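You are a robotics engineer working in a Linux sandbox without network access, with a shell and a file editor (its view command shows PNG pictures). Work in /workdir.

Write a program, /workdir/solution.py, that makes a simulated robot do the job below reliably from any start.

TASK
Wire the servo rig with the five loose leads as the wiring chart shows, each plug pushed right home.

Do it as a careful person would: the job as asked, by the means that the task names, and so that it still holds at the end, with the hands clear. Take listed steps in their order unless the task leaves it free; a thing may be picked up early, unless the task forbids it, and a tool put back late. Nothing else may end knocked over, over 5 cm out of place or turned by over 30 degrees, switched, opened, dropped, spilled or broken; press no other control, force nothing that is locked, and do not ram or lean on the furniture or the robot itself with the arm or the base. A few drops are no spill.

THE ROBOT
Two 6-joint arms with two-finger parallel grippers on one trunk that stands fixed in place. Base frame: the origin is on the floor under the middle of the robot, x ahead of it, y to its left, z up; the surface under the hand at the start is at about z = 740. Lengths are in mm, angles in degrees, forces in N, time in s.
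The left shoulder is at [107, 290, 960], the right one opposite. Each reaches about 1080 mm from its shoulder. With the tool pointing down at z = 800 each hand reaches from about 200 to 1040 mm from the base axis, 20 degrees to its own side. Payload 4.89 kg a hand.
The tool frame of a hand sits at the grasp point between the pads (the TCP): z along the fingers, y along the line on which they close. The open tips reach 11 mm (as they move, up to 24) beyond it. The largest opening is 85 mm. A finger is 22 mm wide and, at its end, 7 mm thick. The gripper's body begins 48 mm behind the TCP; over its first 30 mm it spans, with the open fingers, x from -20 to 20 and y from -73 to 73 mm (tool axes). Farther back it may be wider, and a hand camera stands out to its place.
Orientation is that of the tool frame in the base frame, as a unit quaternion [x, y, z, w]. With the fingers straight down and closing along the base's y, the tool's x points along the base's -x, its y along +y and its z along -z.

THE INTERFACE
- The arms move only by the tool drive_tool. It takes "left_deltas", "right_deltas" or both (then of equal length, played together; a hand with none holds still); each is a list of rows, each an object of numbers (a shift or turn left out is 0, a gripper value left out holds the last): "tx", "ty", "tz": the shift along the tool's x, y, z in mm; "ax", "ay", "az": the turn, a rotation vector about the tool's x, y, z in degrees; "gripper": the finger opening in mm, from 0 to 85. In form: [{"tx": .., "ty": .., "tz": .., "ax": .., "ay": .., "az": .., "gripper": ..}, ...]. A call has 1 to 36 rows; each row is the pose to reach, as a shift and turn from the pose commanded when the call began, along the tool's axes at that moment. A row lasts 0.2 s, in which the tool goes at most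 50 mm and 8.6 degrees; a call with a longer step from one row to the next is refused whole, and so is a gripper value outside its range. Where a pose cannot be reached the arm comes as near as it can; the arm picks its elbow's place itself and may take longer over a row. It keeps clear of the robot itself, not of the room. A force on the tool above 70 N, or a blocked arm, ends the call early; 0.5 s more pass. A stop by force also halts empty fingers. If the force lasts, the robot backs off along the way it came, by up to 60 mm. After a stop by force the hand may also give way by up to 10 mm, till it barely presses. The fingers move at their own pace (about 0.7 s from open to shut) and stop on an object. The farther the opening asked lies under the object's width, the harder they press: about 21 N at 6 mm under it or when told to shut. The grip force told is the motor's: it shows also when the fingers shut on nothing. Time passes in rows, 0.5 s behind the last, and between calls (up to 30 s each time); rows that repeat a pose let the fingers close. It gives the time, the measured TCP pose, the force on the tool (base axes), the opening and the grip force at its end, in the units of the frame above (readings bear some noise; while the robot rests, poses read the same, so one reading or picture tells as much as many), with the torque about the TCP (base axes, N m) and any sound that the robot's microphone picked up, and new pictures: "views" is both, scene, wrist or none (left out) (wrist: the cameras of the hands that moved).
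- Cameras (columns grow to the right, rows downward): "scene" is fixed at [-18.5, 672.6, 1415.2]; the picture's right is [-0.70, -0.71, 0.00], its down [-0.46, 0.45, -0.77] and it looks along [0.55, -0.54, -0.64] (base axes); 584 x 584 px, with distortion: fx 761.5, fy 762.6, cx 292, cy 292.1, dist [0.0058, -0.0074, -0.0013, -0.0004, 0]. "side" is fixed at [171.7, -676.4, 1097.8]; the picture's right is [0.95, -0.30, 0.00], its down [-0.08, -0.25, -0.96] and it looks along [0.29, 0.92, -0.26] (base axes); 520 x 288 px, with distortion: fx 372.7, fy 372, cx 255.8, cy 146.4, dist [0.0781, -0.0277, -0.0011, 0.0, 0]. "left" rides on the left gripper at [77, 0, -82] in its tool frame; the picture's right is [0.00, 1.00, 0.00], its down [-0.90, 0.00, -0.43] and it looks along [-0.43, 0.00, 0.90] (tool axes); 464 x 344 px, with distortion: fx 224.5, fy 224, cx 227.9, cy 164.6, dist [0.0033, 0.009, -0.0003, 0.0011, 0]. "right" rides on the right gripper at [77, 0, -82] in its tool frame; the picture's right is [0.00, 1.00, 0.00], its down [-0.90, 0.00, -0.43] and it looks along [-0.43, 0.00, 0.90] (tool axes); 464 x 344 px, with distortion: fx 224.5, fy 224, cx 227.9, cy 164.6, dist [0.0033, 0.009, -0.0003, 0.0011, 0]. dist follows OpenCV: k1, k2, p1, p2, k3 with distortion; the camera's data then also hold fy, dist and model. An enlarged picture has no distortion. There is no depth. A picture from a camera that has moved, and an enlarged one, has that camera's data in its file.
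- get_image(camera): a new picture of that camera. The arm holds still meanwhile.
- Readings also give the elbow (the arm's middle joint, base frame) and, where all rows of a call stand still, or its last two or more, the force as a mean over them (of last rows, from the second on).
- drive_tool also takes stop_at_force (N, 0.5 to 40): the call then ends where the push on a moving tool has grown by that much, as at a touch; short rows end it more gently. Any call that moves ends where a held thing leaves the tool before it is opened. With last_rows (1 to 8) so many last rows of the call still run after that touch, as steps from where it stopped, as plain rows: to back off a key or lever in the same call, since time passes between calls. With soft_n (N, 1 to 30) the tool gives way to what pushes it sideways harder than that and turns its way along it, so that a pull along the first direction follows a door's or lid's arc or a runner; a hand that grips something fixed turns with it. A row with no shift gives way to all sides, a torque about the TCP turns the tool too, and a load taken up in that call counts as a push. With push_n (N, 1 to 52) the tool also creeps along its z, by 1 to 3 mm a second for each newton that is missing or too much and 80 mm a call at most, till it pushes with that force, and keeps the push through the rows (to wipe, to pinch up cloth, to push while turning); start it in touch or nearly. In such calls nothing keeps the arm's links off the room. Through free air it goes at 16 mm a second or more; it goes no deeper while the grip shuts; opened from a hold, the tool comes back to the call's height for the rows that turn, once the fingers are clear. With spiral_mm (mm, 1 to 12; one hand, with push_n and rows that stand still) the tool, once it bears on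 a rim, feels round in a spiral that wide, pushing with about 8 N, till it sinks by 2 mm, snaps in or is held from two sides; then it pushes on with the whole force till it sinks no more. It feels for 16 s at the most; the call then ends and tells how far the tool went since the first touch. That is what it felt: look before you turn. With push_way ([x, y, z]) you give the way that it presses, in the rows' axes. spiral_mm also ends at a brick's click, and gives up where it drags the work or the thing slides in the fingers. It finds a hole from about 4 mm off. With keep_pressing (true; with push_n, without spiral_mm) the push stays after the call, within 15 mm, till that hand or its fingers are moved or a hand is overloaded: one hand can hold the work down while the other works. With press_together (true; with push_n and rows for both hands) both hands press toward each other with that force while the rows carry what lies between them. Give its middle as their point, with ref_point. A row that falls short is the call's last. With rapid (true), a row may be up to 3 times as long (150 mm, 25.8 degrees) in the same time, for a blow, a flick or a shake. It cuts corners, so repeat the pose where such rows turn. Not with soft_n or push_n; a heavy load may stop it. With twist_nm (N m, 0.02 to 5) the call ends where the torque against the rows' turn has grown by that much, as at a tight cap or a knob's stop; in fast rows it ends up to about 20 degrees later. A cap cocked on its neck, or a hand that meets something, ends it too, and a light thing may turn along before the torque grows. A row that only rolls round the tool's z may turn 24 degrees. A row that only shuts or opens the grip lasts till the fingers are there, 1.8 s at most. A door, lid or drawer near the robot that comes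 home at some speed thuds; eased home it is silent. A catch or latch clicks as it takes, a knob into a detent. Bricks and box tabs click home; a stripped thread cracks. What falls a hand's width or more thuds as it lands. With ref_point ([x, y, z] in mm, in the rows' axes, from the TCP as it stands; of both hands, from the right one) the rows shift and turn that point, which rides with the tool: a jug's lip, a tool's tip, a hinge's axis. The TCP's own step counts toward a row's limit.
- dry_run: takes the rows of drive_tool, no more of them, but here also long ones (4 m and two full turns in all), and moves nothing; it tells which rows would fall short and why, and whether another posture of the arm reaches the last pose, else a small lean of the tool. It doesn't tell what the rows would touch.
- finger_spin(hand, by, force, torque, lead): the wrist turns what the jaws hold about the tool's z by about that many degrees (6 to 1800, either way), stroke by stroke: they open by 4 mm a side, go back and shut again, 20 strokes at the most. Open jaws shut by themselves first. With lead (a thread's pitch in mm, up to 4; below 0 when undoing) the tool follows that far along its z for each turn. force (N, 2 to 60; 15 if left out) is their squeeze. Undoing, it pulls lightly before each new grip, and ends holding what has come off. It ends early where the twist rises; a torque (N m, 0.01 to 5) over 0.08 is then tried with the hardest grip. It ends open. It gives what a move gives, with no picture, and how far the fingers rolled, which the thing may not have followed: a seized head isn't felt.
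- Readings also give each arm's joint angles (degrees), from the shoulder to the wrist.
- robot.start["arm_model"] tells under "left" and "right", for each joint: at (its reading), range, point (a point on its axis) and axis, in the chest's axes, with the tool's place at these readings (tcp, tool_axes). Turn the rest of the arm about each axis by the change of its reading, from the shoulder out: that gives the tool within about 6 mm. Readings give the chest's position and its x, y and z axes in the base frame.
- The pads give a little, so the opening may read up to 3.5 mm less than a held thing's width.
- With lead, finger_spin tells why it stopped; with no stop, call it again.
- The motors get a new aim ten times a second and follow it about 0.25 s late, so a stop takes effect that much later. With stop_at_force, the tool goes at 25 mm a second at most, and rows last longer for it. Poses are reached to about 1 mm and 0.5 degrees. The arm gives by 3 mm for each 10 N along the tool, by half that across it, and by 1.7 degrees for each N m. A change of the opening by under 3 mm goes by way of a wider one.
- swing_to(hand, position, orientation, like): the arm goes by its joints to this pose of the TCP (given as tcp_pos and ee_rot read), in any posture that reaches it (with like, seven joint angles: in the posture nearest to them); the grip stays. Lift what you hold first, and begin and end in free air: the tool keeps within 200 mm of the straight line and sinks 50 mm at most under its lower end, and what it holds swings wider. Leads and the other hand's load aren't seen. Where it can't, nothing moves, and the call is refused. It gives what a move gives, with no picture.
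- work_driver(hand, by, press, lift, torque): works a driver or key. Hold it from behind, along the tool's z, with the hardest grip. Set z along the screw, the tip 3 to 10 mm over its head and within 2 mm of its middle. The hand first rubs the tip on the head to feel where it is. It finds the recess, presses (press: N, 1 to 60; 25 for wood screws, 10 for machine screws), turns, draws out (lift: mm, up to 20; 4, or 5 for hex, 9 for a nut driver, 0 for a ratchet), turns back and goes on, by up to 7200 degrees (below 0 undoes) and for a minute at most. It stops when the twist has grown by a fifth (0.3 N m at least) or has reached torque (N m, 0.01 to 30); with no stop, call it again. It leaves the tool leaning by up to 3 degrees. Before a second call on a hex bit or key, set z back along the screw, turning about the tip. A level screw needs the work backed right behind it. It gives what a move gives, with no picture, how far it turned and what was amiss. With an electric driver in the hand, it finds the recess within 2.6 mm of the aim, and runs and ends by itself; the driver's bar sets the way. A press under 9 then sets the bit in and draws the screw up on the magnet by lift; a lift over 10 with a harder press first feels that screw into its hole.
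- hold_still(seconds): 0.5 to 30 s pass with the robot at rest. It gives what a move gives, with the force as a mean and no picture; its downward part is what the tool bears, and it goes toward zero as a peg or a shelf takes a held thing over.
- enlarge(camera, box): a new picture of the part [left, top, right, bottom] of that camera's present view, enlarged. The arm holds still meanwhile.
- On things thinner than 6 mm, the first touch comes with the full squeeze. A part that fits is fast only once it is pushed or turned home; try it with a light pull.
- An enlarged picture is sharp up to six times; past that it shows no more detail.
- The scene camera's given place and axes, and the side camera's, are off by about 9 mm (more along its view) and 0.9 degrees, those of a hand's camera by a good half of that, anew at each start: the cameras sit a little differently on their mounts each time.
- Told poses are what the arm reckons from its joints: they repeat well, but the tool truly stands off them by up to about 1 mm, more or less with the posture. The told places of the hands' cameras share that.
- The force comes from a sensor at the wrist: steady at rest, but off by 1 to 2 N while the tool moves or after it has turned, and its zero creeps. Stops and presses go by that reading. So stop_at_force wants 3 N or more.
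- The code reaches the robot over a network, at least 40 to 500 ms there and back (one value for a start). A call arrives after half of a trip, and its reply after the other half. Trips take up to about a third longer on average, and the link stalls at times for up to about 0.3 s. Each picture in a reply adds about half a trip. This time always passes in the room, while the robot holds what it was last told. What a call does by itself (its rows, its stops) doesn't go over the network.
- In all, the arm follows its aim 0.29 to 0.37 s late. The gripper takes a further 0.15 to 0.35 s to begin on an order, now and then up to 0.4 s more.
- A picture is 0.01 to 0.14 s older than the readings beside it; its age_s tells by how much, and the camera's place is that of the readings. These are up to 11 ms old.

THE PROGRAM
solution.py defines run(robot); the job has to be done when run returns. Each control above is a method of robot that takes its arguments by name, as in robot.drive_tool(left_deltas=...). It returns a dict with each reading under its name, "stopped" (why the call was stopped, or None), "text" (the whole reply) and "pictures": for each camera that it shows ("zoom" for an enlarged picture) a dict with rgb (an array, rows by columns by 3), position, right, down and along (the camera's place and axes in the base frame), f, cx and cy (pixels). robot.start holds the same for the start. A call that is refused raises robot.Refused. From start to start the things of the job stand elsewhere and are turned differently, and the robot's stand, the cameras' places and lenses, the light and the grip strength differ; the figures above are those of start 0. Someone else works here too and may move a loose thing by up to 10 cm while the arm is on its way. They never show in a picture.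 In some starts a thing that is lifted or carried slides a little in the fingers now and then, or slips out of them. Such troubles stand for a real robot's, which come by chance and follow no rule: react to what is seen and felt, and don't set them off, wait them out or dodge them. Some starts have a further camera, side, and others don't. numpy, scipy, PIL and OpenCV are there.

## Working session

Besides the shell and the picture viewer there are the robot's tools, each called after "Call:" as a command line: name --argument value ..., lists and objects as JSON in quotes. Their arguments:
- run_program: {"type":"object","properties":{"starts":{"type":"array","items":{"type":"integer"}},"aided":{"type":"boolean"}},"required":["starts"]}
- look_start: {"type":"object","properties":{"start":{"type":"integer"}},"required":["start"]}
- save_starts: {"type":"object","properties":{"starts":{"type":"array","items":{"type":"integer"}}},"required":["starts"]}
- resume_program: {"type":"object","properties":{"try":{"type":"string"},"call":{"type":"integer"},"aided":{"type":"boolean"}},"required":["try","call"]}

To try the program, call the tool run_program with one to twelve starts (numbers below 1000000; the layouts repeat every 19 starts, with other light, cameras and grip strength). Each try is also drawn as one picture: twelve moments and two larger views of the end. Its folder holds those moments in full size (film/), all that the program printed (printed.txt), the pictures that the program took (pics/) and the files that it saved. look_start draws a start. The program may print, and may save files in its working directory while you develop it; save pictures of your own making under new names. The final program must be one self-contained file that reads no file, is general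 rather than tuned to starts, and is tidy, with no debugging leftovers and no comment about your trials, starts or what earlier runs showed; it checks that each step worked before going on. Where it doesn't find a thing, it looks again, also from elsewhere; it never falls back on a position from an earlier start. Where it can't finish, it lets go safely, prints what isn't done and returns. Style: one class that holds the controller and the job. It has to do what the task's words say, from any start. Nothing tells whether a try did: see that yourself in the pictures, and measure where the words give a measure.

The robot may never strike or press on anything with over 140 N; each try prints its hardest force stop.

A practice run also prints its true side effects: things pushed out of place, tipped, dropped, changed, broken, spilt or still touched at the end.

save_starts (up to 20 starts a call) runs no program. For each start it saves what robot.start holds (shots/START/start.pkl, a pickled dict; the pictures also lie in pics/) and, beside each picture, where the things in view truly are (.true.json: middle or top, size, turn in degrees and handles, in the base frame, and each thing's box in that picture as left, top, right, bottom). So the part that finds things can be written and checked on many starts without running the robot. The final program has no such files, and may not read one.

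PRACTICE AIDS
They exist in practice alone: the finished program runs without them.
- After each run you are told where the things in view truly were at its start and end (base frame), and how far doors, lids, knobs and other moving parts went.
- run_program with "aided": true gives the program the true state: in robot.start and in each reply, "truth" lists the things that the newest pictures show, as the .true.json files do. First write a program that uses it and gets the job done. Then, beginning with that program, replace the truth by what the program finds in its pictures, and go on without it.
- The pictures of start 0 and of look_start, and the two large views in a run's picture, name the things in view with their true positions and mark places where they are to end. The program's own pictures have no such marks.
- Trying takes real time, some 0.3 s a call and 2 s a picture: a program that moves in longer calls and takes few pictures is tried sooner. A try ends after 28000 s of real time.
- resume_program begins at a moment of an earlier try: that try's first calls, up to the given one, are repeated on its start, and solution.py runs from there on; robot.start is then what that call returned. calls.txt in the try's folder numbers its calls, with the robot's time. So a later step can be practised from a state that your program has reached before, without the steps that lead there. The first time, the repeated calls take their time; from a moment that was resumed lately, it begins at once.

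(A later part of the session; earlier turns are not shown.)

```bash
cd /workdir; cat src/60_job.py
```

```text
    # ------------------------------------------------------------ surveying

    def survey_from(self, outlook):
        """The leads that one outlook shows, and how sure that is."""
        self.move(self.hand, outlook, tool_axes(), rest=1)
        views = [self.look(self.hand, box) for box in ((0, 14, 248, 200), (216, 14, 464, 200))]
        top = top_view(views, np.arange(-400.0, 30), np.arange(-520.0, 520), 4.0)
        masks = {colour: colour_mask(top.rgb, colour) * (top.xs[:, None] < -2) for colour in HANDS}
        for socket, colour in list(self.seated.items()):
            if shortfall(top, masks[colour], home_pose(socket)) > 4.5:
                self.check_socket(socket)
        leads, sureness = [], np.inf
        for colour, mask in masks.items():
            count = 2 * sum(row[0] == colour for row in CHART)
            plugs = [SimpleNamespace(colour=colour, pose=home_pose(socket), socket=socket)
                     for socket in self.seated if self.seated[socket] == colour]
            plugs += [SimpleNamespace(colour=colour, pose=pose, socket=None)
                      for pose in find_plugs(top, mask, count - len(plugs), plugs)]
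            if len(plugs) == count:
                earlier = [lead for lead in self.leads if lead.colour == colour]
                found, margin = trace_leads(top, masks, colour, plugs, earlier)
                unwired = [lead for lead in found if ends_in(lead) < 2]
                sureness = min([sureness, margin] + [90 - lead.cost for lead in unwired])
                if margin < 25 or max(l.cost for l in found) > 60: print("survey:", colour, "margin", round(min(margin, 999)), [round(l.cost) for l in found])  #D
                leads += found
            if len(plugs) < count: print("survey:", colour, len(plugs), "plugs")  #D
        assign_sockets(leads)
        for number, lead in enumerate(leads):
            lead.number, lead.glow = number, cable_glow(top, lead)
            lead.points = cable_points(top, lead)
            lead.reach = functools.partial(self.reach, HANDS[lead.colour])
        for lead in leads:
            lead.others = [other for other in leads if other is not lead]
            lead.under = {other.number for other in lead.others if lies_on(other, lead)}
            lead.wired = plugged_in(plugged_in(lead, 0), 1)
        return leads, sureness

    def survey(self):
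        """Find the leads, from more outlooks while some are missing or in doubt."""
        findings = []
        for outlook in ((-213, 0, 398), (-190, 130, 420), (-190, -130, 420), (-260, 0, 450)):
            leads, sureness = self.survey_from(outlook)
            findings.append((len(leads), sureness, leads))
            if len(leads) == len(CHART) and sureness > 12:
                break
        self.leads = max(findings, key=lambda finding: finding[:2])[2]

    def check_socket(self, socket):
        """Look closely at a socket and note whether its plug is home, sits out or is gone."""
        home, colour = home_pose(socket), SOCKET_COLOURS[socket]
        self.use(HANDS[colour])
        self.move(self.hand, home[:3] + [38, 0, 110], tool_axes(), step=30)
        view = self.look(self.hand, SOCKET_BOX)
        out = shortfall(view, colour_mask(balance(view.rgb), colour), home)
        print("  check", socket, round(out, 1))  #D
        self.seated.pop(socket, None)
        self.sitting_out.discard(socket)
        if out < 9:
            self.seated[socket] = colour
            if out > 1.9:
                self.sitting_out.add(socket)

    # ------------------------------------------------------------ handling a plug

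    def width(self):
        return self.reading[self.hand + "_width"]

    def holds_plug(self):
        return self.width() > 10

    def settle(self, place, axes, **options):
        """Go to a pose and take out what the joints' friction leaves of the way."""
        if not self.move(self.hand, place, axes, rest=1, **options):
            return False
        miss = place - self.pose(self.hand)[0]
        if np.linalg.norm(miss) > 0.5:
            self.move(self.hand, place + miss, axes, rest=1)
        return True

    def hover(self, grip):
        """Open the fingers over a grip; gives the view of what lies below them."""
        self.move(self.hand, grip.place + 95 * UP, tool_axes(grip.heading), grip.opening, rest=1)
        view = self.look(self.hand, HOVER_BOX)
        return changed(view, rgb=balance(view.rgb))

    def reach_down(self, grip, feel=0.0):
        """Lower the open fingers to a grip; tells whether nothing was in their way.

        They may feel on for the table. After a touch they ease off, or they would jam as they shut.
        """
        place, axes = grip.place + FINGER_REACH * UP, tool_axes(grip.heading)
        if not self.settle(place + 22 * UP, axes, step=15, stop_at_force=10):
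            return False
        arrived = self.move(self.hand, place + 2 * feel * UP, axes, step=4, rest=1, stop_at_force=8)
        if arrived and feel:
            self.move(self.hand, place - feel * UP, axes, step=0.3, stop_at_force=4)
        reached = self.pose(self.hand)[0]
        print("  down", np.round(reached - place, 1), np.round(self.force(self.hand), 1))  #D
        if feel or self.reading["stopped"]:
            self.settle(reached + 0.8 * UP, axes)
            print("  eased", np.round(self.pose(self.hand)[0] - place, 1), np.round(self.force(self.hand), 1))  #D
        return reached[2] < place[2] + 2 + 0.7 * feel

    def pick(self, plug, grip):
        """Grip a plug; gives where its middle is from the TCP, ahead and up, or None."""
        self.misses[plug.goal] += 1
        view = self.hover(grip)
        mask = colour_mask(view.rgb, plug.colour)
        pose, cover = (fit_seated(view, mask, plug.pose) if plug.socket
                       else fit_plug(view, mask, plug.pose, (3, 3, 0, 8, 0)))
        print("  hover", np.round(pose - plug.pose, 1), round(cover, 2))  #D
        if cover < 0.6 or np.linalg.norm(pose[:2] - plug.pose[:2]) > 10:
            return None
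        pose[3] += grip.heading - plug.pose[3]
        if not self.reach_down(body_grip(pose, grip.back, grip.lift, grip.opening)):
            return None
        width = self.grip(self.hand, 0)
        print("  width", width)  #D
        on_its_side = width < BODY[1:].mean()
        if not 13 < width < 17.5 or on_its_side and "slot" in SOCKETS[plug.goal][1]:
            return None
        self.misses[plug.goal] = 0
        offset = pose[:3] + on_its_side * UP - self.pose(self.hand)[0]
        return np.array([offset[:2] @ direction(pose[3]), 0, offset[2]])

    def seen_in_hand(self, plug, held):
        """How far ahead of the TCP the held plug's middle appears."""
        place, tool = self.pose(self.hand)
        view = reframe(self.look(self.hand, GRIP_BOX), place, tool @ tool_axes().T)
        pose, cover = fit_plug(view, colour_mask(view.rgb, plug.colour), np.r_[held, 0, 0],
                               (3, 1, 0, 2, 0))
        return pose[0] if cover > 0.5 else np.nan

    def carry(self, lead, place, heading):
        """Lift a lead's held plug clear of the others and bring the TCP over a place."""
        hand, (start, tool) = self.hand, self.pose(self.hand)
        first, last = carry_heights(lead, start, np.r_[place, heading, 0])
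        if max(first, last) > 80: print("  high")  #D
        return (self.move(hand, (*start[:2], max(start[2], 45)), tool, step=10)
                and self.move(hand, (min(start[0], -40), start[1], first), tool, step=20)
                and self.move(hand, (*place[:2], last), tool_axes(heading), step=25))

    def bring_to_socket(self, lead, held):
        """Carry the held plug to just before its socket; tells whether it is held as it was."""
        plug = lead.ends[0]
        at_first = self.seen_in_hand(plug, held)
        before = home_pose(plug.goal)[:3] - held - [TIP_LENGTH[plug.colour] + 12, 0, 0]
        if not (self.carry(lead, before, 0) and self.settle(before, tool_axes(), step=12)):
            print("  not carried", self.reading["stopped"], self.width())  #D
            return False
        slide = self.seen_in_hand(plug, held) - at_first
        print("  slide", round(slide, 1), np.round(self.force(self.hand), 1))  #D
        return -1.3 < slide < 2.2

    def insert(self, plug, held):
        """Push the held plug into its socket from just before it; tells whether it went home."""
        hand, axes, tip = self.hand, tool_axes(), TIP_LENGTH[plug.colour]
        home = home_pose(plug.goal)[:3] - held
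        origin, frame = self.frame[hand]
        line = (self.aim[hand][0] - origin) @ frame
        self.heard = ""

        def push_to(depth, step):
            self.move(hand, (home[0] + depth, *line[1:]), axes, step=step, rest=1)
            print("  push", depth, np.round(self.pose(hand)[0] - home, 1), np.round(self.force(hand), 1), self.heard)  #D
            return home - self.pose(hand)[0]

        if push_to(7 - tip, 4)[0] > tip - 2.5:
            self.play(hand, [np.zeros(6)] * 3, push_n=16, spiral_mm=5, push_way=[-1, 0, 0])
            self.aim[hand], line = self.base_pose(hand), self.pose(hand)[0]
            print("  spiral", np.round(line - home, 1), self.heard)  #D
            if home[0] - line[0] > tip - 4:
                return False
        short = push_to(6.5, 3)
        self.move(hand, self.pose(hand)[0] - [0.5, 0, 0], axes, rest=1)
        return short[0] < 2.0 if "snap" in self.heard else np.linalg.norm(short) < 1.2

    def lay_down(self, lead, spot, held):
        """Take the held plug away from the sockets and lower it on a spot, or where it gets to."""
        place, axes = self.pose(self.hand)
        if self.holds_plug() and place[0] > -42 and place[2] > SOCKET_HEIGHT + 10:
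            self.move(self.hand, (-48, *place[1:]), axes, step=4)
        print("  lay down at", np.round(spot))  #D
        place = spot[:3] - plug_axes(spot[3]) @ held
        if self.holds_plug() and not self.carry(lead, place, spot[3]):
            place[:2] = np.minimum(self.pose(self.hand)[0][:2], [-45, np.inf])
        if self.holds_plug():
            self.move(self.hand, place + 18 * UP, step=15)
            self.move(self.hand, place + UP, step=4, stop_at_force=6)

    def let_go(self):
        """Open the fingers a little and go straight up."""
        if self.width() < 22:
            self.grip(self.hand, max(self.width() + 8, 14))
        place, axes = self.pose(self.hand)
        self.move(self.hand, (*place[:2], max(place[2], 118)), axes, step=20)

    # ------------------------------------------------------------ the steps

    def plug_in(self, lead, grip):
        """Push a lead's first plug home. If it slides in the fingers or sticks, it is laid down."""
        plug = lead.ends[0]
        held = self.pick(plug, grip)
        at_socket = held is not None and (plug.socket or self.bring_to_socket(lead, held))
        if held is not None and not (at_socket and self.insert(plug, held)):
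            self.lay_down(lead, free_spots(lead)[0], held)
        self.let_go()
        if at_socket:
            plug.pose = home_pose(plug.goal)
            self.check_socket(plug.goal)

    def lay_aside(self, lead, grip, spot):
        """Take a lead's first plug from the table, or out of a socket, and lay it on a spot."""
        held = self.pick(lead.ends[0], grip)
        if held is not None:
            self.lay_down(lead, spot, held)
        self.let_go()

    def draw_out(self, lead, grip):
        """Draw a lead's first plug by its cable from where it can't be gripped or lifted."""
        self.misses[lead.ends[0].goal] = 0
        self.missed_pulls.append(grip.place)
        place, rotation = plan_pull(lead, grip)
        print("  pull", grip.index, np.round(grip.place), round(grip.heading), "to", np.round(place), round(rotation))  #D
        view = self.hover(grip)
        nearby = lead.points[grip.index - 2:grip.index + 3]
        sideways = np.arange(-6, 6.1, 0.5)[:, None] * np.r_[direction(grip.heading + 90), 0]
        seen = sample(colour_mask(view.rgb, lead.colour), project(view, nearby + sideways[:, None]))
        weight = seen.mean(1) ** 2
        if weight.max() > 0.3:
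            grip = changed(grip, place=grip.place + weight @ sideways / weight.sum())
            if self.reach_down(grip, feel=2.0) and 1.5 < self.grip(self.hand, 0) < 5:
                start, axes = self.pose(self.hand)
                level = FINGER_REACH + PULL_HEIGHT
                first = start[:2] + 0.25 * (place - start[:2])
                last = tool_axes(grip.heading + rotation)
                if (self.move(self.hand, (*first, level), axes, step=6)
                        and self.move(self.hand, (*place, level), last, step=8)):
                    self.move(self.hand, (*place, FINGER_REACH + 4), last, step=4, stop_at_force=6)
                    self.missed_pulls.clear()
            print("  width", self.width())  #D
        self.let_go()

    def choices(self):
        """Steps as (lead's index, end, spot): those that mend a socket, then the cheapest first."""
        leads = self.leads
        for index, end in itertools.product(range(len(leads)), (0, 1)):
            lead = from_end(leads[index], end)
            plug = lead.ends[0]
            if plug.socket and plug.socket != plug.goal:
                yield index, end, free_spots(lead)[0]
            elif plug.socket in self.sitting_out and self.tries[plug.goal] < 6:
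                yield index, end, None
        steps = [(cost + max(0, self.tries[leads[index].ends[end].goal] - 1), index, end, spot)
                 for cost, index, end, spot in rank_steps(leads)]
        print("  ranked", [(round(float(c), 1), leads[i].ends[e].goal + ">" * (s is not None)) for c, i, e, s in sorted(steps, key=lambda step: step[0])[:3]])  #D
        for step in sorted(steps, key=lambda step: step[0]):
            yield step[1:]

    def take_step(self):
        """Do the first of the choices that has room; tells whether there was one.

        A plug that isn't free is first drawn out by its cable; one that faces away is turned round.
        """
        for index, end, spot in self.choices():
            lead = from_end(self.leads[index], end)
            plug, others = lead.ends[0], lead.others
            tops = np.vstack([own_tops(lead)] + [draped_tops(other, lead) for other in others])
            backwards = abs(wrap(plug.pose[3])) > WRIST_RANGE
            grip = best_grip(tops, plug.pose + [0, 0, 0, 180 * backwards, 0])
            snag = max((snags(lead, other).max() for other in others), default=0)
            free = (grip.room > -1 and snag < 0.6 * BLOCKED and self.misses[plug.goal] < 2
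                    and lead.reach(plug.pose) > -10)
            print(round(self.reading["clock"]), plug.goal, ">" * (spot is not None), np.round(plug.pose[[0, 1, 3]]), "grip", grip.back, grip.lift, grip.opening, "room", round(grip.room, 1), "snag", round(snag, 1), "" if free else "NOT FREE")  #D
            pull = None if free or plug.socket else cable_grip(lead, self.missed_pulls)
            if free or pull:
                self.use(HANDS[plug.colour])
                self.tries[plug.goal] += 1
                if pull:
                    self.draw_out(lead, pull)
                elif backwards:
                    self.lay_aside(lead, grip, turning_spot(lead))
                elif spot is None:
                    self.plug_in(lead, grip)
                else:
                    self.lay_aside(lead, grip, spot)
                return True
        return False

    # ------------------------------------------------------------ the job

    def undone(self):
        """The chart's sockets that lack their plug, pushed home."""
        plugs = [plug for lead in self.leads for plug in lead.ends]
        wrong = {plug.socket for plug in plugs if plug.socket != plug.goal}
        return [socket for socket in SOCKET_COLOURS
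                if socket not in self.seated or socket in wrong | self.sitting_out]

    def wire(self):
        """Survey and act in turns, till a close look at every socket finds nothing left to do."""
        idle = 0
        for _ in range(MOST_STEPS):
            self.survey()
            if not self.undone():
                for socket in SOCKET_COLOURS:
                    self.check_socket(socket)
                if not self.undone():
                    return
            elif self.take_step():
                idle = 0
            elif idle == 2:
                return
            else:
                idle += 1
                self.misses.clear()

    def run(self):
        try:
            if not self.find_rig():
                print("Not done: the rig was not found, and no lead is plugged in.")
                return
            self.wire()
        except self.robot.Refused as refusal:
            print("The robot refused a call:", refusal)
            self.let_go()
        self.park(self.hand)
        undone = self.undone()
        print("Not done: no plug is home in " + ", ".join(undone) + "." if undone
              else "The rig is wired as the chart shows.")
```

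```bash
cd /workdir; ls runs/030_start2473/pics | sed -n 1,400p | grep png | tr '\n' ' ' | cut -c1-3000; echo; cat src/20_leads.py | sed -n 1,200p
```

```text
000_left.png 000_right.png 000_scene.png 000_side.png 003_zoom.png 006_zoom.png 008_zoom.png 011_zoom.png 013_zoom.png 015_zoom.png 018_zoom.png 020_zoom.png 024_zoom.png 026_zoom.png 028_zoom.png 031_zoom.png 033_zoom.png 035_zoom.png 038_zoom.png 040_zoom.png 043_zoom.png 044_zoom.png 047_zoom.png 063_zoom.png 064_zoom.png 068_zoom.png 074_zoom.png 081_zoom.png 090_zoom.png 092_zoom.png 093_zoom.png 096_zoom.png 1002_zoom.png 1004_zoom.png 1005_zoom.png 1007_zoom.png 1011_zoom.png 1016_zoom.png 101_zoom.png 1029_zoom.png 1031_zoom.png 1032_zoom.png 1035_zoom.png 1039_zoom.png 1044_zoom.png 1057_zoom.png 1059_zoom.png 1060_zoom.png 1062_zoom.png 1066_zoom.png 1071_zoom.png 1084_zoom.png 1086_zoom.png 1087_zoom.png 1090_zoom.png 1095_zoom.png 109_zoom.png 1101_zoom.png 1114_zoom.png 1116_zoom.png 1117_zoom.png 1119_zoom.png 1124_zoom.png 1130_zoom.png 1143_zoom.png 1145_zoom.png 1146_zoom.png 1149_zoom.png 1154_zoom.png 1159_zoom.png 1172_zoom.png 1174_zoom.png 1175_zoom.png 1177_zoom.png 1182_zoom.png 1187_zoom.png 1200_zoom.png 1202_zoom.png 1203_zoom.png 1205_zoom.png 120_zoom.png 1210_zoom.png 1216_zoom.png 121_zoom.png 1229_zoom.png 1231_zoom.png 1232_zoom.png 1234_zoom.png 1239_zoom.png 1245_zoom.png 124_zoom.png 1258_zoom.png 129_zoom.png 135_zoom.png 150_zoom.png 152_zoom.png 153_zoom.png 157_zoom.png 171_zoom.png 172_zoom.png 176_zoom.png 190_zoom.png 191_zoom.png 194_zoom.png 199_zoom.png 204_zoom.png 218_zoom.png 221_zoom.png 222_zoom.png 224_zoom.png 230_zoom.png 236_zoom.png 243_zoom.png 246_zoom.png 247_zoom.png 249_zoom.png 254_zoom.png 260_zoom.png 267_zoom.png 269_zoom.png 270_zoom.png 274_zoom.png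 279_zoom.png 284_zoom.png 292_zoom.png 294_zoom.png 295_zoom.png 297_zoom.png 310_zoom.png 311_zoom.png 313_zoom.png 317_zoom.png 324_zoom.png 331_zoom.png 333_zoom.png 334_zoom.png 338_zoom.png 343_zoom.png 348_zoom.png 355_zoom.png 357_zoom.png 358_zoom.png 361_zoom.png 365_zoom.png 370_zoom.png 377_zoom.png 379_zoom.png 380_zoom.png 384_zoom.png 388_zoom.png 393_zoom.png 400_zoom.png 402_zoom.png 403_zoom.png 406_zoom.png 410_zoom.png 415_zoom.png 422_zoom.png 424_zoom.png 425_zoom.png 429_zoom.png 433_zoom.png 438_zoom.png 451_zoom.png 453_zoom.png 454_zoom.png 457_zoom.png 461_zoom.png 467_zoom.png 480_zoom.png 482_zoom.png 483_zoom.png 486_zoom.png 491_zoom.png 496_zoom.png 509_zoom.png 511_zoom.png 512_zoom.png 515_zoom.png 519_zoom.png 525_zoom.png 538_zoom.png 540_zoom.png 541_zoom.png 544_zoom.png 549_zoom.png 555_zoom.png 568_zoom.png 570_zoom.png 571_zoom.png 573_zoom.png 579_zoom.png 584_zoom.png 597_zoom.png 599_zoom.png 600_zoom.png 602_zoom.png 607_zoom.png 613_zoom.png 626_zoom.png 



# ---------------------------------------------------------------- finding plugs

def top_view(views, xs, ys, z):
    """Views from one place joined into a picture of the level z (rows: x, columns: y)."""
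    points, step, eye = plane_points(xs, ys, z), xs[1] - xs[0], views[0].place
    rgb = np.zeros(points.shape, np.float32)
    for view in views:
        pixels = project(view, points)
        inside = in_picture(view, pixels)
        rgb[inside] = sample(balance(view.rgb), pixels)[inside]
    return SimpleNamespace(
        rgb=rgb, place=eye, axes=np.array([[0.0, 1, 0], [1, 0, 0], [0, 0, -1]]), dist=None,
        focal=np.full(2, (eye[2] - z) / step), centre=(eye[1::-1] - [ys[0], xs[0]]) / step,
        xs=xs, ys=ys, z=z)


def colour_mask(rgb, colour):
    """0 off the colour and 1 on it, with soft edges."""
    return np.clip((colour_strength(rgb, colour) - 0.1) / 0.2, 0, 1)


def map_value(image, top, points):
    """A top view's image at points (x, y) of its level."""
    step = top.xs[1] - top.xs[0]
    cells = (np.asarray(points) - [top.xs[0], top.ys[0]]) / step
    return ndimage.map_coordinates(image, np.moveaxis(cells, -1, 0), order=1)


def outline_distance(view, pixels, place, axes):
    """Signed distance (mm) of pixels from the outline of a plug's body and boot."""
    rounding = 1.5
    corners = np.array(list(itertools.product((-1, 1), repeat=3))) * (BODY / 2 - rounding)
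    spine = np.array([[-13.0, 0, 0], [BOOT_END + 0.5, 0, 0], [BOOT_END - 20, 0, 0]])
    points = place + np.vstack([corners, spine]) @ axes.T
    image = project(view, points)
    scale = view.focal.mean() / ((points - view.place) @ view.axes[:, 2])

    def from_segment(a, b):
        share = np.clip((pixels - a) @ (b - a) / max((b - a) @ (b - a), 1e-9), 0, 1)
        return np.linalg.norm(pixels - a - share[:, None] * (b - a), axis=1), share

    hull = image[cv2.convexHull(image[:8].astype(np.float32), returnPoints=False).ravel()]
    edges = list(zip(hull, np.roll(hull, -1, 0)))
    inside = np.all([(pixels - a) @ [a[1] - b[1], b[0] - a[0]] >= 0 for a, b in edges], 0)
    body = np.min([from_segment(a, b)[0] for a, b in edges], 0) * np.where(inside, -1, 1)
    boot, share = from_segment(image[8], image[9])
    cable, _ = from_segment(image[9], image[10])
    return np.min([body / scale[:8].mean() - rounding, cable / scale[9] - CABLE_RADIUS,
                   boot / scale[8:10].mean() - (4.0 - 1.5 * share) + 0.7 * (share >= 1)], 0)


def plug_axes(heading, pitch=0.0):
    return turn("z", heading) @ turn("y", pitch)


def fit_plug(view, mask, guess, spread):
    """Fit a plug's outline to a colour mask.

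    The pose is x, y, z, heading and pitch; spread says how far each may be off (0: it is known).
    Gives the pose and the share of the outline's inside that has the colour.
    """
    guess, spread = np.array(guess, float), np.array(spread, float)
    free, pose = spread > 0, guess.copy()
    pixel = ((guess[:3] - view.place) @ view.axes[:, 2]) / view.focal.mean()

    def distance(pixels, values):
        pose[free] = values
        return outline_distance(view, pixels, pose[:3], plug_axes(*pose[3:]))

    def around(blur):
        stride, radius = max(1, int(blur / pixel)), int(42 / pixel)
        middle = project(view, pose[:3]).astype(int)
        grid = np.mgrid[-radius:radius:stride, -radius:radius:stride].reshape(2, -1).T + middle
        cut = project(view, pose[:3] + plug_axes(*pose[3:]) @ [BOOT_END - 5, 0, 0])
        grid = grid[in_picture(view, grid) & ((grid - cut) @ (middle - cut) > 0)]
        return grid, distance(grid, pose[free]), mask[grid[:, 1], grid[:, 0]]

    for blur in (1.5, max(0.3, 0.7 * pixel)):
        grid, outside, seen = around(blur)
        band = abs(outside) < 5 * blur
        if band.sum() < 30:
            return guess, 0.0
        grid, seen = grid[band], seen[band]
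        weight = 40 / np.sqrt(len(seen))

        def misses(values):
            drawn = 0.5 - 0.5 * np.tanh(distance(grid, values) / blur)
            return np.r_[weight * (drawn - seen), 0.3 * (values - guess[free]) / spread[free]]

        pose[free] = least_squares(misses, pose[free], x_scale=spread[free], method="lm",
                                   xtol=1e-5, ftol=1e-4, max_nfev=80).x
    _, outside, seen = around(1.0)
    return pose, float(seen[outside < -0.5].mean()) if (outside < -0.5).any() else 0.0


def plug_template(heading):
    """Weights that respond to a plug's body and boot, and not to cables."""
    x, y = np.mgrid[-30:31, -30:31]
    cos, sin = direction(heading)
    along, across = x * cos + y * sin, abs(y * cos - x * sin)
    body = (abs(along) <= 12) & (across <= 7)
    boot = (along < -15) & (along > -29) & (across <= 2)
    shoulders = (along < -19) & (along > -27) & (across > 6) & (across < 11)
    front = (along > 17) & (along < 24) & (across < 8)
    sides = (abs(along) <= 12) & (across > 11) & (across < 16)
    parts = ((body, 0.8), (boot, 0.2), (shoulders, -0.1), (front, -0.2), (sides, -0.25))
    return sum(part * weight / part.sum() for part, weight in parts).astype(np.float32)


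def find_plugs(top, mask, count, known):
    """Poses of up to count more plugs that lie on the table, in a top view of 1 mm a pixel.

    Where a cable of another colour may hide a part of a plug, the mask counts half.
    """
    if count == 0:
        return []
    colourful = np.ptp(top.rgb, axis=-1) > 0.3 * (top.rgb.max(-1) + 25)
    beside = ndimage.maximum_filter(mask, 13) * colourful * (top.xs[:, None] < -8)
    mask = np.maximum(mask, 0.5 * beside).astype(np.float32)
    for plug in known:
        outside = outline_distance(top, np.c_[columns, rows], plug.pose[:3], plug_axes(0))
        mask[rows[outside < 3], columns[outside < 3]] = 0
    headings = np.arange(-180, 180, 10)
    responses = np.array([cv2.filter2D(mask, -1, plug_template(h)) for h in headings])
    best, x, y = responses.max(0), *np.meshgrid(top.xs, top.ys, indexing="ij")
    plugs = []
    while len(plugs) < count and best.max() > 0.4:
        row, column = np.unravel_index(best.argmax(), best.shape)
        guess = [top.xs[row], top.ys[column], BODY[2] / 2,
                 headings[responses[:, row, column].argmax()], 0]
        pose, cover = fit_plug(top, mask, guess, (3, 3, 0, 10, 0))
        best[np.hypot(x - guess[0], y - guess[1]) < 14] = 0
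        if cover > 0.55 and all(np.linalg.norm(pose[:2] - p[:2]) > 13 for p in plugs):
            plugs.append(pose)
    return plugs


def fit_seated(view, mask, home):
    """Fit a plug in a socket by its rear alone, as the rig may have the same colour."""
    row = int(project(view, home[:3] - [5, 0, 0])[1])
    return fit_plug(changed(view, rgb=view.rgb[:row]), mask, home, (3, 3, 0, 0, 0))


def shortfall(view, mask, home):
    """How far a plug's rear is from that of a plug at home; infinite if there is none."""
    pose, cover = fit_seated(view, mask, home)
    return max(home[0] - pose[0], 0.6 * abs(pose[1] - home[1])) if cover > 0.5 else np.inf


# ---------------------------------------------------------------- tracing cables

TRACE_STEP = 4.0


def boot_end(top, pose):
    """Where a plug's cable begins in a top view."""
    return seen_at_height(top.place, pose[:3] + plug_axes(*pose[3:]) @ [BOOT_END, 0, 0], top.z)


def follow_cable(top, toll, start, ends, length):
    """The likeliest course of a cable of about this length from one plug to each of some others.

    A beam search that pays toll for every step off the cable's colour, and also for bending.
    A course may be short of the length, at a price, as it passes over a tight kink.
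    Gives (cost, points, total turn) by the end's index.
    """
    bends = np.arange(-25.0, 26.0, 5.0)
    places, headings = boot_end(top, start)[None], np.array([start[3] + 180.0])
    costs, trail, courses = np.zeros(1), [], {}
    goals = [boot_end(top, end) for end in ends]
    for count in range(1, int(1.15 * length / TRACE_STEP)):
        parents = np.repeat(np.arange(len(costs)), len(bends))
        bend = np.tile(bends, len(costs))
        headings = headings[parents] + bend
        steps = TRACE_STEP * direction(headings)
        places = places[parents] + steps
        costs = costs[parents] + (bend / 16) ** 2 + 2 + sum(
            map_value(toll - 1, top, places - share * steps) for share in (0, 0.5))
        order = np.argsort(costs)[:12000]
        cells = np.round(np.c_[places / 1.5, headings / 10][order]) @ [1e6, 1e3, 1]
        keep = order[np.sort(np.unique(cells, return_index=True)[1])[:1200]]
        places, headings, costs = places[keep], headings[keep], costs[keep]
        trail.append((places, parents[keep]))
        if count * TRACE_STEP < 0.6 * length:
            continue
        excess = max((count * TRACE_STEP - length) / 7.0, -6.0)
        for index, (goal, end) in enumerate(zip(goals, ends)):
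            gap, kink = np.linalg.norm(places - goal, axis=1), wrap(end[3] - headings)
            total = costs + (gap / 2.5) ** 2 + (kink / 20) ** 2 + excess ** 2
            state = int(total.argmin())
            if total[state] < courses.get(index, [np.inf])[0]:
                cost, whole_turn = total[state], headings[state] + kink[state] - start[3] - 180
                points = []
                for earlier, links in reversed(trail):
                    points.append(earlier[state])
                    state = links[state]
                courses[index] = (cost, np.array([boot_end(top, start)] + points[::-1]), whole_turn)
```

```bash
cd /workdir; cat src/00_head.py src/10_geo.py; cat mont.py
```

```text
"""Wire the servo rig as its chart shows, with the two hand cameras as the only eyes.

Each hand first calibrates its camera on the rig's sockets. It then repeats one cycle: survey
the table, choose a plug, grip it, push it into its socket, and check the result.

Lengths are in mm and angles in degrees. The rig's frame has its origin on the table under the
middle of the socket faces, with x into the sockets, y to the left and z up. A plug's frame has
its origin in the middle of the body, with x towards the metal tip.

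A plug has a colour, a pose (x, y, z, heading, pitch), the socket that it is in, if any, and its
goal. A lead has two such ends, the points of its cable, the other leads and those it lies under.
"""
import collections
import functools
import itertools
from types import SimpleNamespace

import cv2
import numpy as np
from scipy import ndimage
from scipy.optimize import least_squares
from scipy.spatial.distance import cdist
from scipy.spatial.transform import Rotation

# The rig: each socket's place along it and how its mouth looks.
SOCKETS = {
    "STOP": (335, "wide hole"),
    "BATTERY POWER": (235, "ringed hole"),
    "CONTROLLER STOP": (130, "wide hole"),
    "CONTROLLER POWER": (85, "narrow hole"),
    "CONTROLLER BUS": (40, "slot"),
    "SHOULDER IN": (-66, "ringed slot"),
    "SHOULDER OUT": (-104, "ringed slot"),
    "ELBOW IN": (-186, "ringed slot"),
    "ELBOW OUT": (-224, "ringed slot"),
    "WRIST IN": (-306, "ringed slot"),
    "WRIST OUT": (-344, "ringed slot"),
}
SOCKET_HEIGHT = 30.0
TABLE_EDGE = -295.0
LANDMARKS = [("red", (39, 335, 77)), ("orange", (64, -93, 66)),
             ("orange", (65, -205, 66)), ("orange", (64, -317, 66))]

# The wiring chart: the lead's colour, its left socket and its right socket.
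CHART = [
    ("yellow", "STOP", "CONTROLLER STOP"),
    ("red", "BATTERY POWER", "CONTROLLER POWER"),
    ("blue", "CONTROLLER BUS", "SHOULDER IN"),
    ("blue", "SHOULDER OUT", "ELBOW IN"),
    ("blue", "ELBOW OUT", "WRIST IN"),
]
SOCKET_COLOURS = {socket: colour for colour, *sockets in CHART for socket in sockets}

# The leads.
BODY = np.array([26.0, 16.0, 14.0])
BOOT_END = -23.0
TIP_LENGTH = {"yellow": 12.0, "red": 12.0, "blue": 10.0}
CABLE_LENGTH = {"yellow": 360.0, "red": 300.0, "blue": 300.0}
CABLE_RADIUS = 1.8

# The robot.
TABLE_Z = 740.0
UP = np.array([0.0, 0.0, 1.0])
BASE_FRAME = (np.zeros(3), np.eye(3))
SIDES = {"left": 1, "right": -1}
HANDS = {"yellow": "left", "red": "left", "blue": "right"}
CAMERA_PLACE = np.array([77.0, 0.0, -82.0])
CAMERA_AXIS = np.array([-0.43, 0.0, 0.903])
FINGER_REACH = 24.0
HOVER_BOX = (150, 85, 306, 205)
SOCKET_BOX = (150, 35, 306, 155)
GRIP_BOX = (178, 160, 278, 270)
PULL_HEIGHT = 17.0
WRIST_RANGE = 135.0
# How near a hand can work on the table: to its arm's first joint, and ahead of the trunk.
NEAREST_TO_PIVOT = 283.0
NEAREST_AHEAD = 245.0
# The hand as boxes: back, front, reach past the pad's face, and height over the fingertips.
HAND_OUTLINE = [(-11, 11, 7, 0), (-7.5, 7.5, 14, 6), (-15, 15, 33, 38), (-20, 20, 55, 60),
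                (-105, -50, 25, 80)]

# The planner's cost of a plug that cannot be gripped where it lies.
BLOCKED = 10.0
# The cycles after which the job is given up.
MOST_STEPS = 45


# ---------------------------------------------------------------- geometry

def turn(axis, degrees):
    return cv2.Rodrigues(np.radians(degrees) * np.eye(3)["xyz".index(axis)])[0]


def wrap(degrees):
    return (degrees + 180.0) % 360.0 - 180.0


def direction(degrees):
    angle = np.radians(degrees)
    return np.stack([np.cos(angle), np.sin(angle)], -1)


def bearing(vectors):
    return np.degrees(np.arctan2(vectors[..., 1], vectors[..., 0]))


def changed(thing, **changes):
    return SimpleNamespace(**{**vars(thing), **changes})


def tool_axes(yaw=0.0, tilt=0.0, spin=0.0):
    """Fingers down, leaning forward by tilt, with the camera looking towards yaw."""
    return turn("z", yaw) @ turn("y", 180.0 - tilt) @ turn("z", spin)


def rig_frame(pose):
    """Origin and axes of the rig from its x, y, z and yaw."""
    return np.array(pose[:3]), turn("z", pose[3])


def socket_place(name):
    return np.array([0.0, SOCKETS[name][0], SOCKET_HEIGHT])


def make_view(picture):
    """A picture with its camera's data, in the base frame."""
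    u, _, vt = np.linalg.svd(np.array([picture[k] for k in ("right", "down", "along")], float).T)
    return SimpleNamespace(
        rgb=np.asarray(picture["rgb"], np.float32), place=np.array(picture["position"], float),
        axes=u @ vt, focal=np.array([picture["f"], picture.get("fy", picture["f"])]),
        centre=np.array([picture["cx"], picture["cy"]]), dist=picture.get("dist"))


def reframe(view, origin, axes, mount=np.zeros(6)):
    """The view in another frame, with the camera moved by its mounting error."""
    place = view.place + view.axes @ mount[:3]
    camera_axes = view.axes @ Rotation.from_rotvec(mount[3:], degrees=True).as_matrix()
    return changed(view, place=(place - origin) @ axes, axes=axes.T @ camera_axes)


def project(view, points):
    local = (np.asarray(points, float) - view.place) @ view.axes
    depth = np.maximum(local[..., 2], 1e-3)
    x, y = local[..., 0] / depth, local[..., 1] / depth
    if view.dist is not None:
        k1, k2, p1, p2, k3 = view.dist[:5]
        r = np.minimum(x * x + y * y, 4.0)
        gain = 1 + r * (k1 + r * (k2 + r * k3))
        x, y = (x * gain + 2 * p1 * x * y + p2 * (r + 2 * x * x),
                y * gain + 2 * p2 * x * y + p1 * (r + 2 * y * y))
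    return np.stack([x, y], -1) * view.focal + view.centre


def in_picture(view, pixels, margin=0.0):
    size = np.array(view.rgb.shape[1::-1]) - 1
    return np.all((pixels >= margin) & (pixels <= size - margin), -1)


def sample(image, pixels):
    pixels = np.clip(pixels, -1e4, 1e4).astype(np.float32)
    return cv2.remap(image, pixels[..., 0], pixels[..., 1], cv2.INTER_LINEAR)


def plane_points(xs, ys, z):
    """A level grid, indexed by x and then y."""
    x, y = np.meshgrid(xs, ys, indexing="ij")
    return np.stack([x, y, np.full(x.shape, float(z))], -1)


def seen_at_height(eye, point, z):
    """Where the line of sight through a point meets the level z."""
    return (eye + (point - eye) * (z - eye[2]) / (point[2] - eye[2]))[:2]


# ---------------------------------------------------------------- colours

def balance(rgb):
    """Scale the channels so that the table, the largest pale thing in view, comes out grey."""
    pixels = rgb[::3, ::3].reshape(-1, 3)
    top, low = pixels.max(1), pixels.min(1)
    pale = pixels[(low > 0.6 * top) & (top > 0.55 * np.percentile(top, 85))]
    if len(pale) < 100:
        return rgb
    grey = np.median(pale, 0)
    return rgb * (grey.mean() / grey).astype(np.float32)


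def colour_strength(rgb, colour):
    """How strongly each pixel has the colour: 0 on the table, about 0.5 on a thing of it."""
    r, g, b = np.moveaxis(rgb, -1, 0)
    excess = {"blue": np.minimum(b - r, 2.5 * (b - g)),
              "red": r - g - 2 * np.maximum(g - b, 0),
              "yellow": np.minimum(r, g) - b - np.maximum(r - 1.15 * g, 0),
              "orange": np.minimum(1.5 * (r - 1.2 * g), 3 * (g - b))}[colour]
    return excess / (rgb.max(-1) + 25.0)


# ---------------------------------------------------------------- finding the rig

def landmark_blobs(view, colour, height):
    """Middles of the blobs of a colour that have the size of the button or of a servo's horn."""
    xs, ys = np.arange(250.0, 950.0, 2), np.arange(-750.0, 750.0, 2)
    strength = colour_strength(balance(view.rgb), colour)
    mask = sample(strength, project(view, plane_points(xs, ys, TABLE_Z + height))) > 0.25
    mask = ndimage.binary_opening(ndimage.binary_closing(mask, np.ones((3, 3))), np.ones((3, 3)))
    _, _, stats, middles = cv2.connectedComponentsWithStats(mask.astype(np.uint8))
    return [np.array([xs[0] + 2 * row, ys[0] + 2 * column])
            for (column, row), area in zip(middles[1:], stats[1:, 4] * 4) if 250 < area < 1600]


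def locate_rig(views):
    """The rig's rough pose from the stop button and the three horns, or None."""
    model = np.array([complex(*place[:2]) for _, place in LANDMARKS])
    kinds = {(colour, place[2]) for colour, place in LANDMARKS}
    blobs = {colour: np.array([complex(*middle) for view in views
                               for middle in landmark_blobs(view, colour, height)])
             for colour, height in kinds}
    found = [blobs[colour] for colour, _ in LANDMARKS]
    if not all(len(candidates) for candidates in found):
        return None
    best, best_miss = None, 14.0
    for button, horn in itertools.product(found[0], found[-1]):
        heading = np.exp(1j * np.angle((horn - button) / (model[-1] - model[0])))
        expected = (button + horn) / 2 + heading * (model - (model[0] + model[-1]) / 2)
        nearest = np.array([c[np.argmin(abs(c - e))] for c, e in zip(found, expected)])
        miss = abs(nearest - expected).max()
        if miss < best_miss:
            origin = (nearest - heading * model).mean()
            best = np.array([origin.real, origin.imag, TABLE_Z, np.degrees(np.angle(heading))])
            best_miss = miss
    return best


FACE_STEP = 0.25


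def mouth_template(kind):
    """The look of a socket's mouth from the front."""
    z, y = np.mgrid[-28:29, -38:39] * FACE_STEP
    if "slot" in kind:
        outside = np.maximum(abs(y) - 5.8, abs(z) - 3.55)
    else:
        outside = np.hypot(y, z) - (4.6 if kind == "wide hole" else 3.35)
    hole = np.clip(0.5 - outside / FACE_STEP, 0, 1)
    ring = np.clip(1.7 - abs(outside - 0.3) / FACE_STEP, 0, 1)
    look = {"ringed slot": ring - 0.08 * hole, "ringed hole": ring - 0.7 * hole}.get(kind, -hole)
    return cv2.GaussianBlur(look.astype(np.float32), (0, 0), 1.4)


def mouth_scores(view, name, reach):
    """How well the socket's mouth fits at each shift along the face (rows: up, columns: left)."""
    template = mouth_template(SOCKETS[name][1])
    rows, columns = np.array(template.shape) // 2 + int(reach / FACE_STEP)
    z, y = np.mgrid[-rows:rows + 1, -columns:columns + 1] * FACE_STEP
    pixels = project(view, socket_place(name) + np.stack([0 * y, y, z], -1))
    face = sample(view.rgb.mean(-1), pixels)
    return cv2.matchTemplate(face, template, cv2.TM_CCOEFF_NORMED)


def find_mouths(view, reach):
    """Pixels of the sockets' mouths, sought as one pattern within reach of where they should be."""
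    names = [n for n in SOCKETS if in_picture(view, project(view, socket_place(n)), 18)]
    if not names:
        return {}
    scores = {name: mouth_scores(view, name, reach) for name in names}
    slack = 2 * int(min(reach, 3.5) / FACE_STEP) + 1
    pattern = sum(np.maximum(ndimage.maximum_filter(s, slack), 0) ** 2 for s in scores.values())
    near = ndimage.maximum_filter(pattern == pattern.max(), slack)
    mouths = {}
    for name, score in scores.items():
        row, column = np.unravel_index(np.argmax(score * near), score.shape)
        if score[row, column] > 0.5 and 0 < min(row, column) and max(row, column) < len(score) - 1:
            patch = score[row - 1:row + 2, column - 1:column + 2]
            peak = np.array([column + peak_shift(patch[1]), row + peak_shift(patch[:, 1])])
            shift = (peak - len(score) // 2) * FACE_STEP
            mouths[name] = project(view, socket_place(name) + np.r_[0, shift])
    return mouths


def peak_shift(three):
    bend = three[0] - 2 * three[1] + three[2]
    return float(np.clip(0.5 * (three[0] - three[2]) / min(bend, -1e-6), -1, 1))


def adjust(sightings, state, rough_pose):
    """Fit the rig's pose (4 values) and the camera's mounting error (6) to sighted mouths."""
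    prior = np.r_[rough_pose, np.zeros(6)]
    spread = np.array([12, 12, 1.5, 1.5, 4, 4, 4, 0.6, 0.6, 0.6])

    def misses(values):
        parts = [np.zeros(0)]
        for view, mouths in sightings:
            if mouths:
                seen = reframe(view, *rig_frame(values[:4]), values[4:])
                pixels = project(seen, [socket_place(name) for name in mouths])
                parts.append((pixels - list(mouths.values())).ravel())
        return np.concatenate(parts)

    fit = least_squares(lambda v: np.r_[misses(v) / 0.4, 0.6 * (v - prior) / spread], state,
                        loss="soft_l1", x_scale=spread)
    return fit.x, abs(misses(fit.x))
import sys, cv2, numpy as np
def montage(ims, cols, scale=1.0, labels=None):
    ims=[cv2.resize(i,None,fx=scale,fy=scale,interpolation=cv2.INTER_AREA if scale<1 else cv2.INTER_CUBIC) if scale!=1 else i.copy() for i in ims]
    h=max(i.shape[0] for i in ims); w=max(i.shape[1] for i in ims)
    rows=(len(ims)+cols-1)//cols
    out=np.zeros((rows*h,cols*w,3),np.uint8)
    for k,i in enumerate(ims):
        if labels: cv2.putText(i,str(labels[k]),(4,16),0,0.5,(0,255,255),2)
        out[k//cols*h:k//cols*h+i.shape[0],k%cols*w:k%cols*w+i.shape[1]]=i
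    return out
if __name__=='__main__':
    out,cols,scale=sys.argv[1],int(sys.argv[2]),float(sys.argv[3])
    fs=sys.argv[4:]
    cv2.imwrite(out,montage([cv2.imread(f) for f in fs],cols,scale,[f[-28:] for f in fs]))
```

```bash
cd /workdir; P=runs/030_start2473/pics; python3 mont.py v/a.png 4 0.6 $P/429_zoom.png $P/433_zoom.png $P/438_zoom.png $P/451_zoom.png $P/457_zoom.png $P/461_zoom.png $P/467_zoom.png $P/480_zoom.png $P/486_zoom.png $P/491_zoom.png $P/496_zoom.png $P/509_zoom.png; cat $P/438_zoom.json; sed -n 395,440p runs/030_start2473/calls.txt
```

```text
{"position": [444.4, -306.4, 871.1], "right": [-0.0037, 1.0, 0.001], "down": [0.9006, 0.0029, 0.4346], "along": [0.4346, 0.0025, -0.9006], "f": 709.3, "cx": 231.7, "cy": 14.3, "age_s": 0.02}395 709.1 s enlarge
396 711.3 s drive_tool
397 713.2 s drive_tool
398 714.3 s drive_tool
399 716.8 s drive_tool
400 717.7 s drive_tool
401 718.8 s drive_tool
402 720.7 s drive_tool
403 722.0 s drive_tool
404 723.5 s drive_tool
405 724.8 s drive_tool
406 726.5 s drive_tool
407 728.4 s drive_tool
408 728.5 s enlarge
409 731.6 s drive_tool
410 731.8 s enlarge
411 731.9 s enlarge
412 738.9 s drive_tool
413 739.0 s enlarge
414 742.0 s drive_tool
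415 744.1 s drive_tool
416 745.4 s drive_tool
417 745.5 s enlarge
418 746.9 s drive_tool
419 748.0 s drive_tool
420 750.1 s drive_tool
421 751.5 s drive_tool
422 752.6 s drive_tool
423 752.7 s enlarge
424 755.0 s drive_tool
425 756.9 s drive_tool
426 758.0 s drive_tool
427 760.5 s drive_tool
428 761.4 s drive_tool
429 762.5 s drive_tool
430 764.4 s drive_tool
431 765.6 s drive_tool
432 767.5 s drive_tool
433 768.7 s drive_tool
434 770.4 s drive_tool
435 772.3 s drive_tool
436 772.4 s enlarge
437 775.5 s drive_tool
438 775.6 s enlarge
439 775.8 s enlarge
440 782.5 s drive_tool
```

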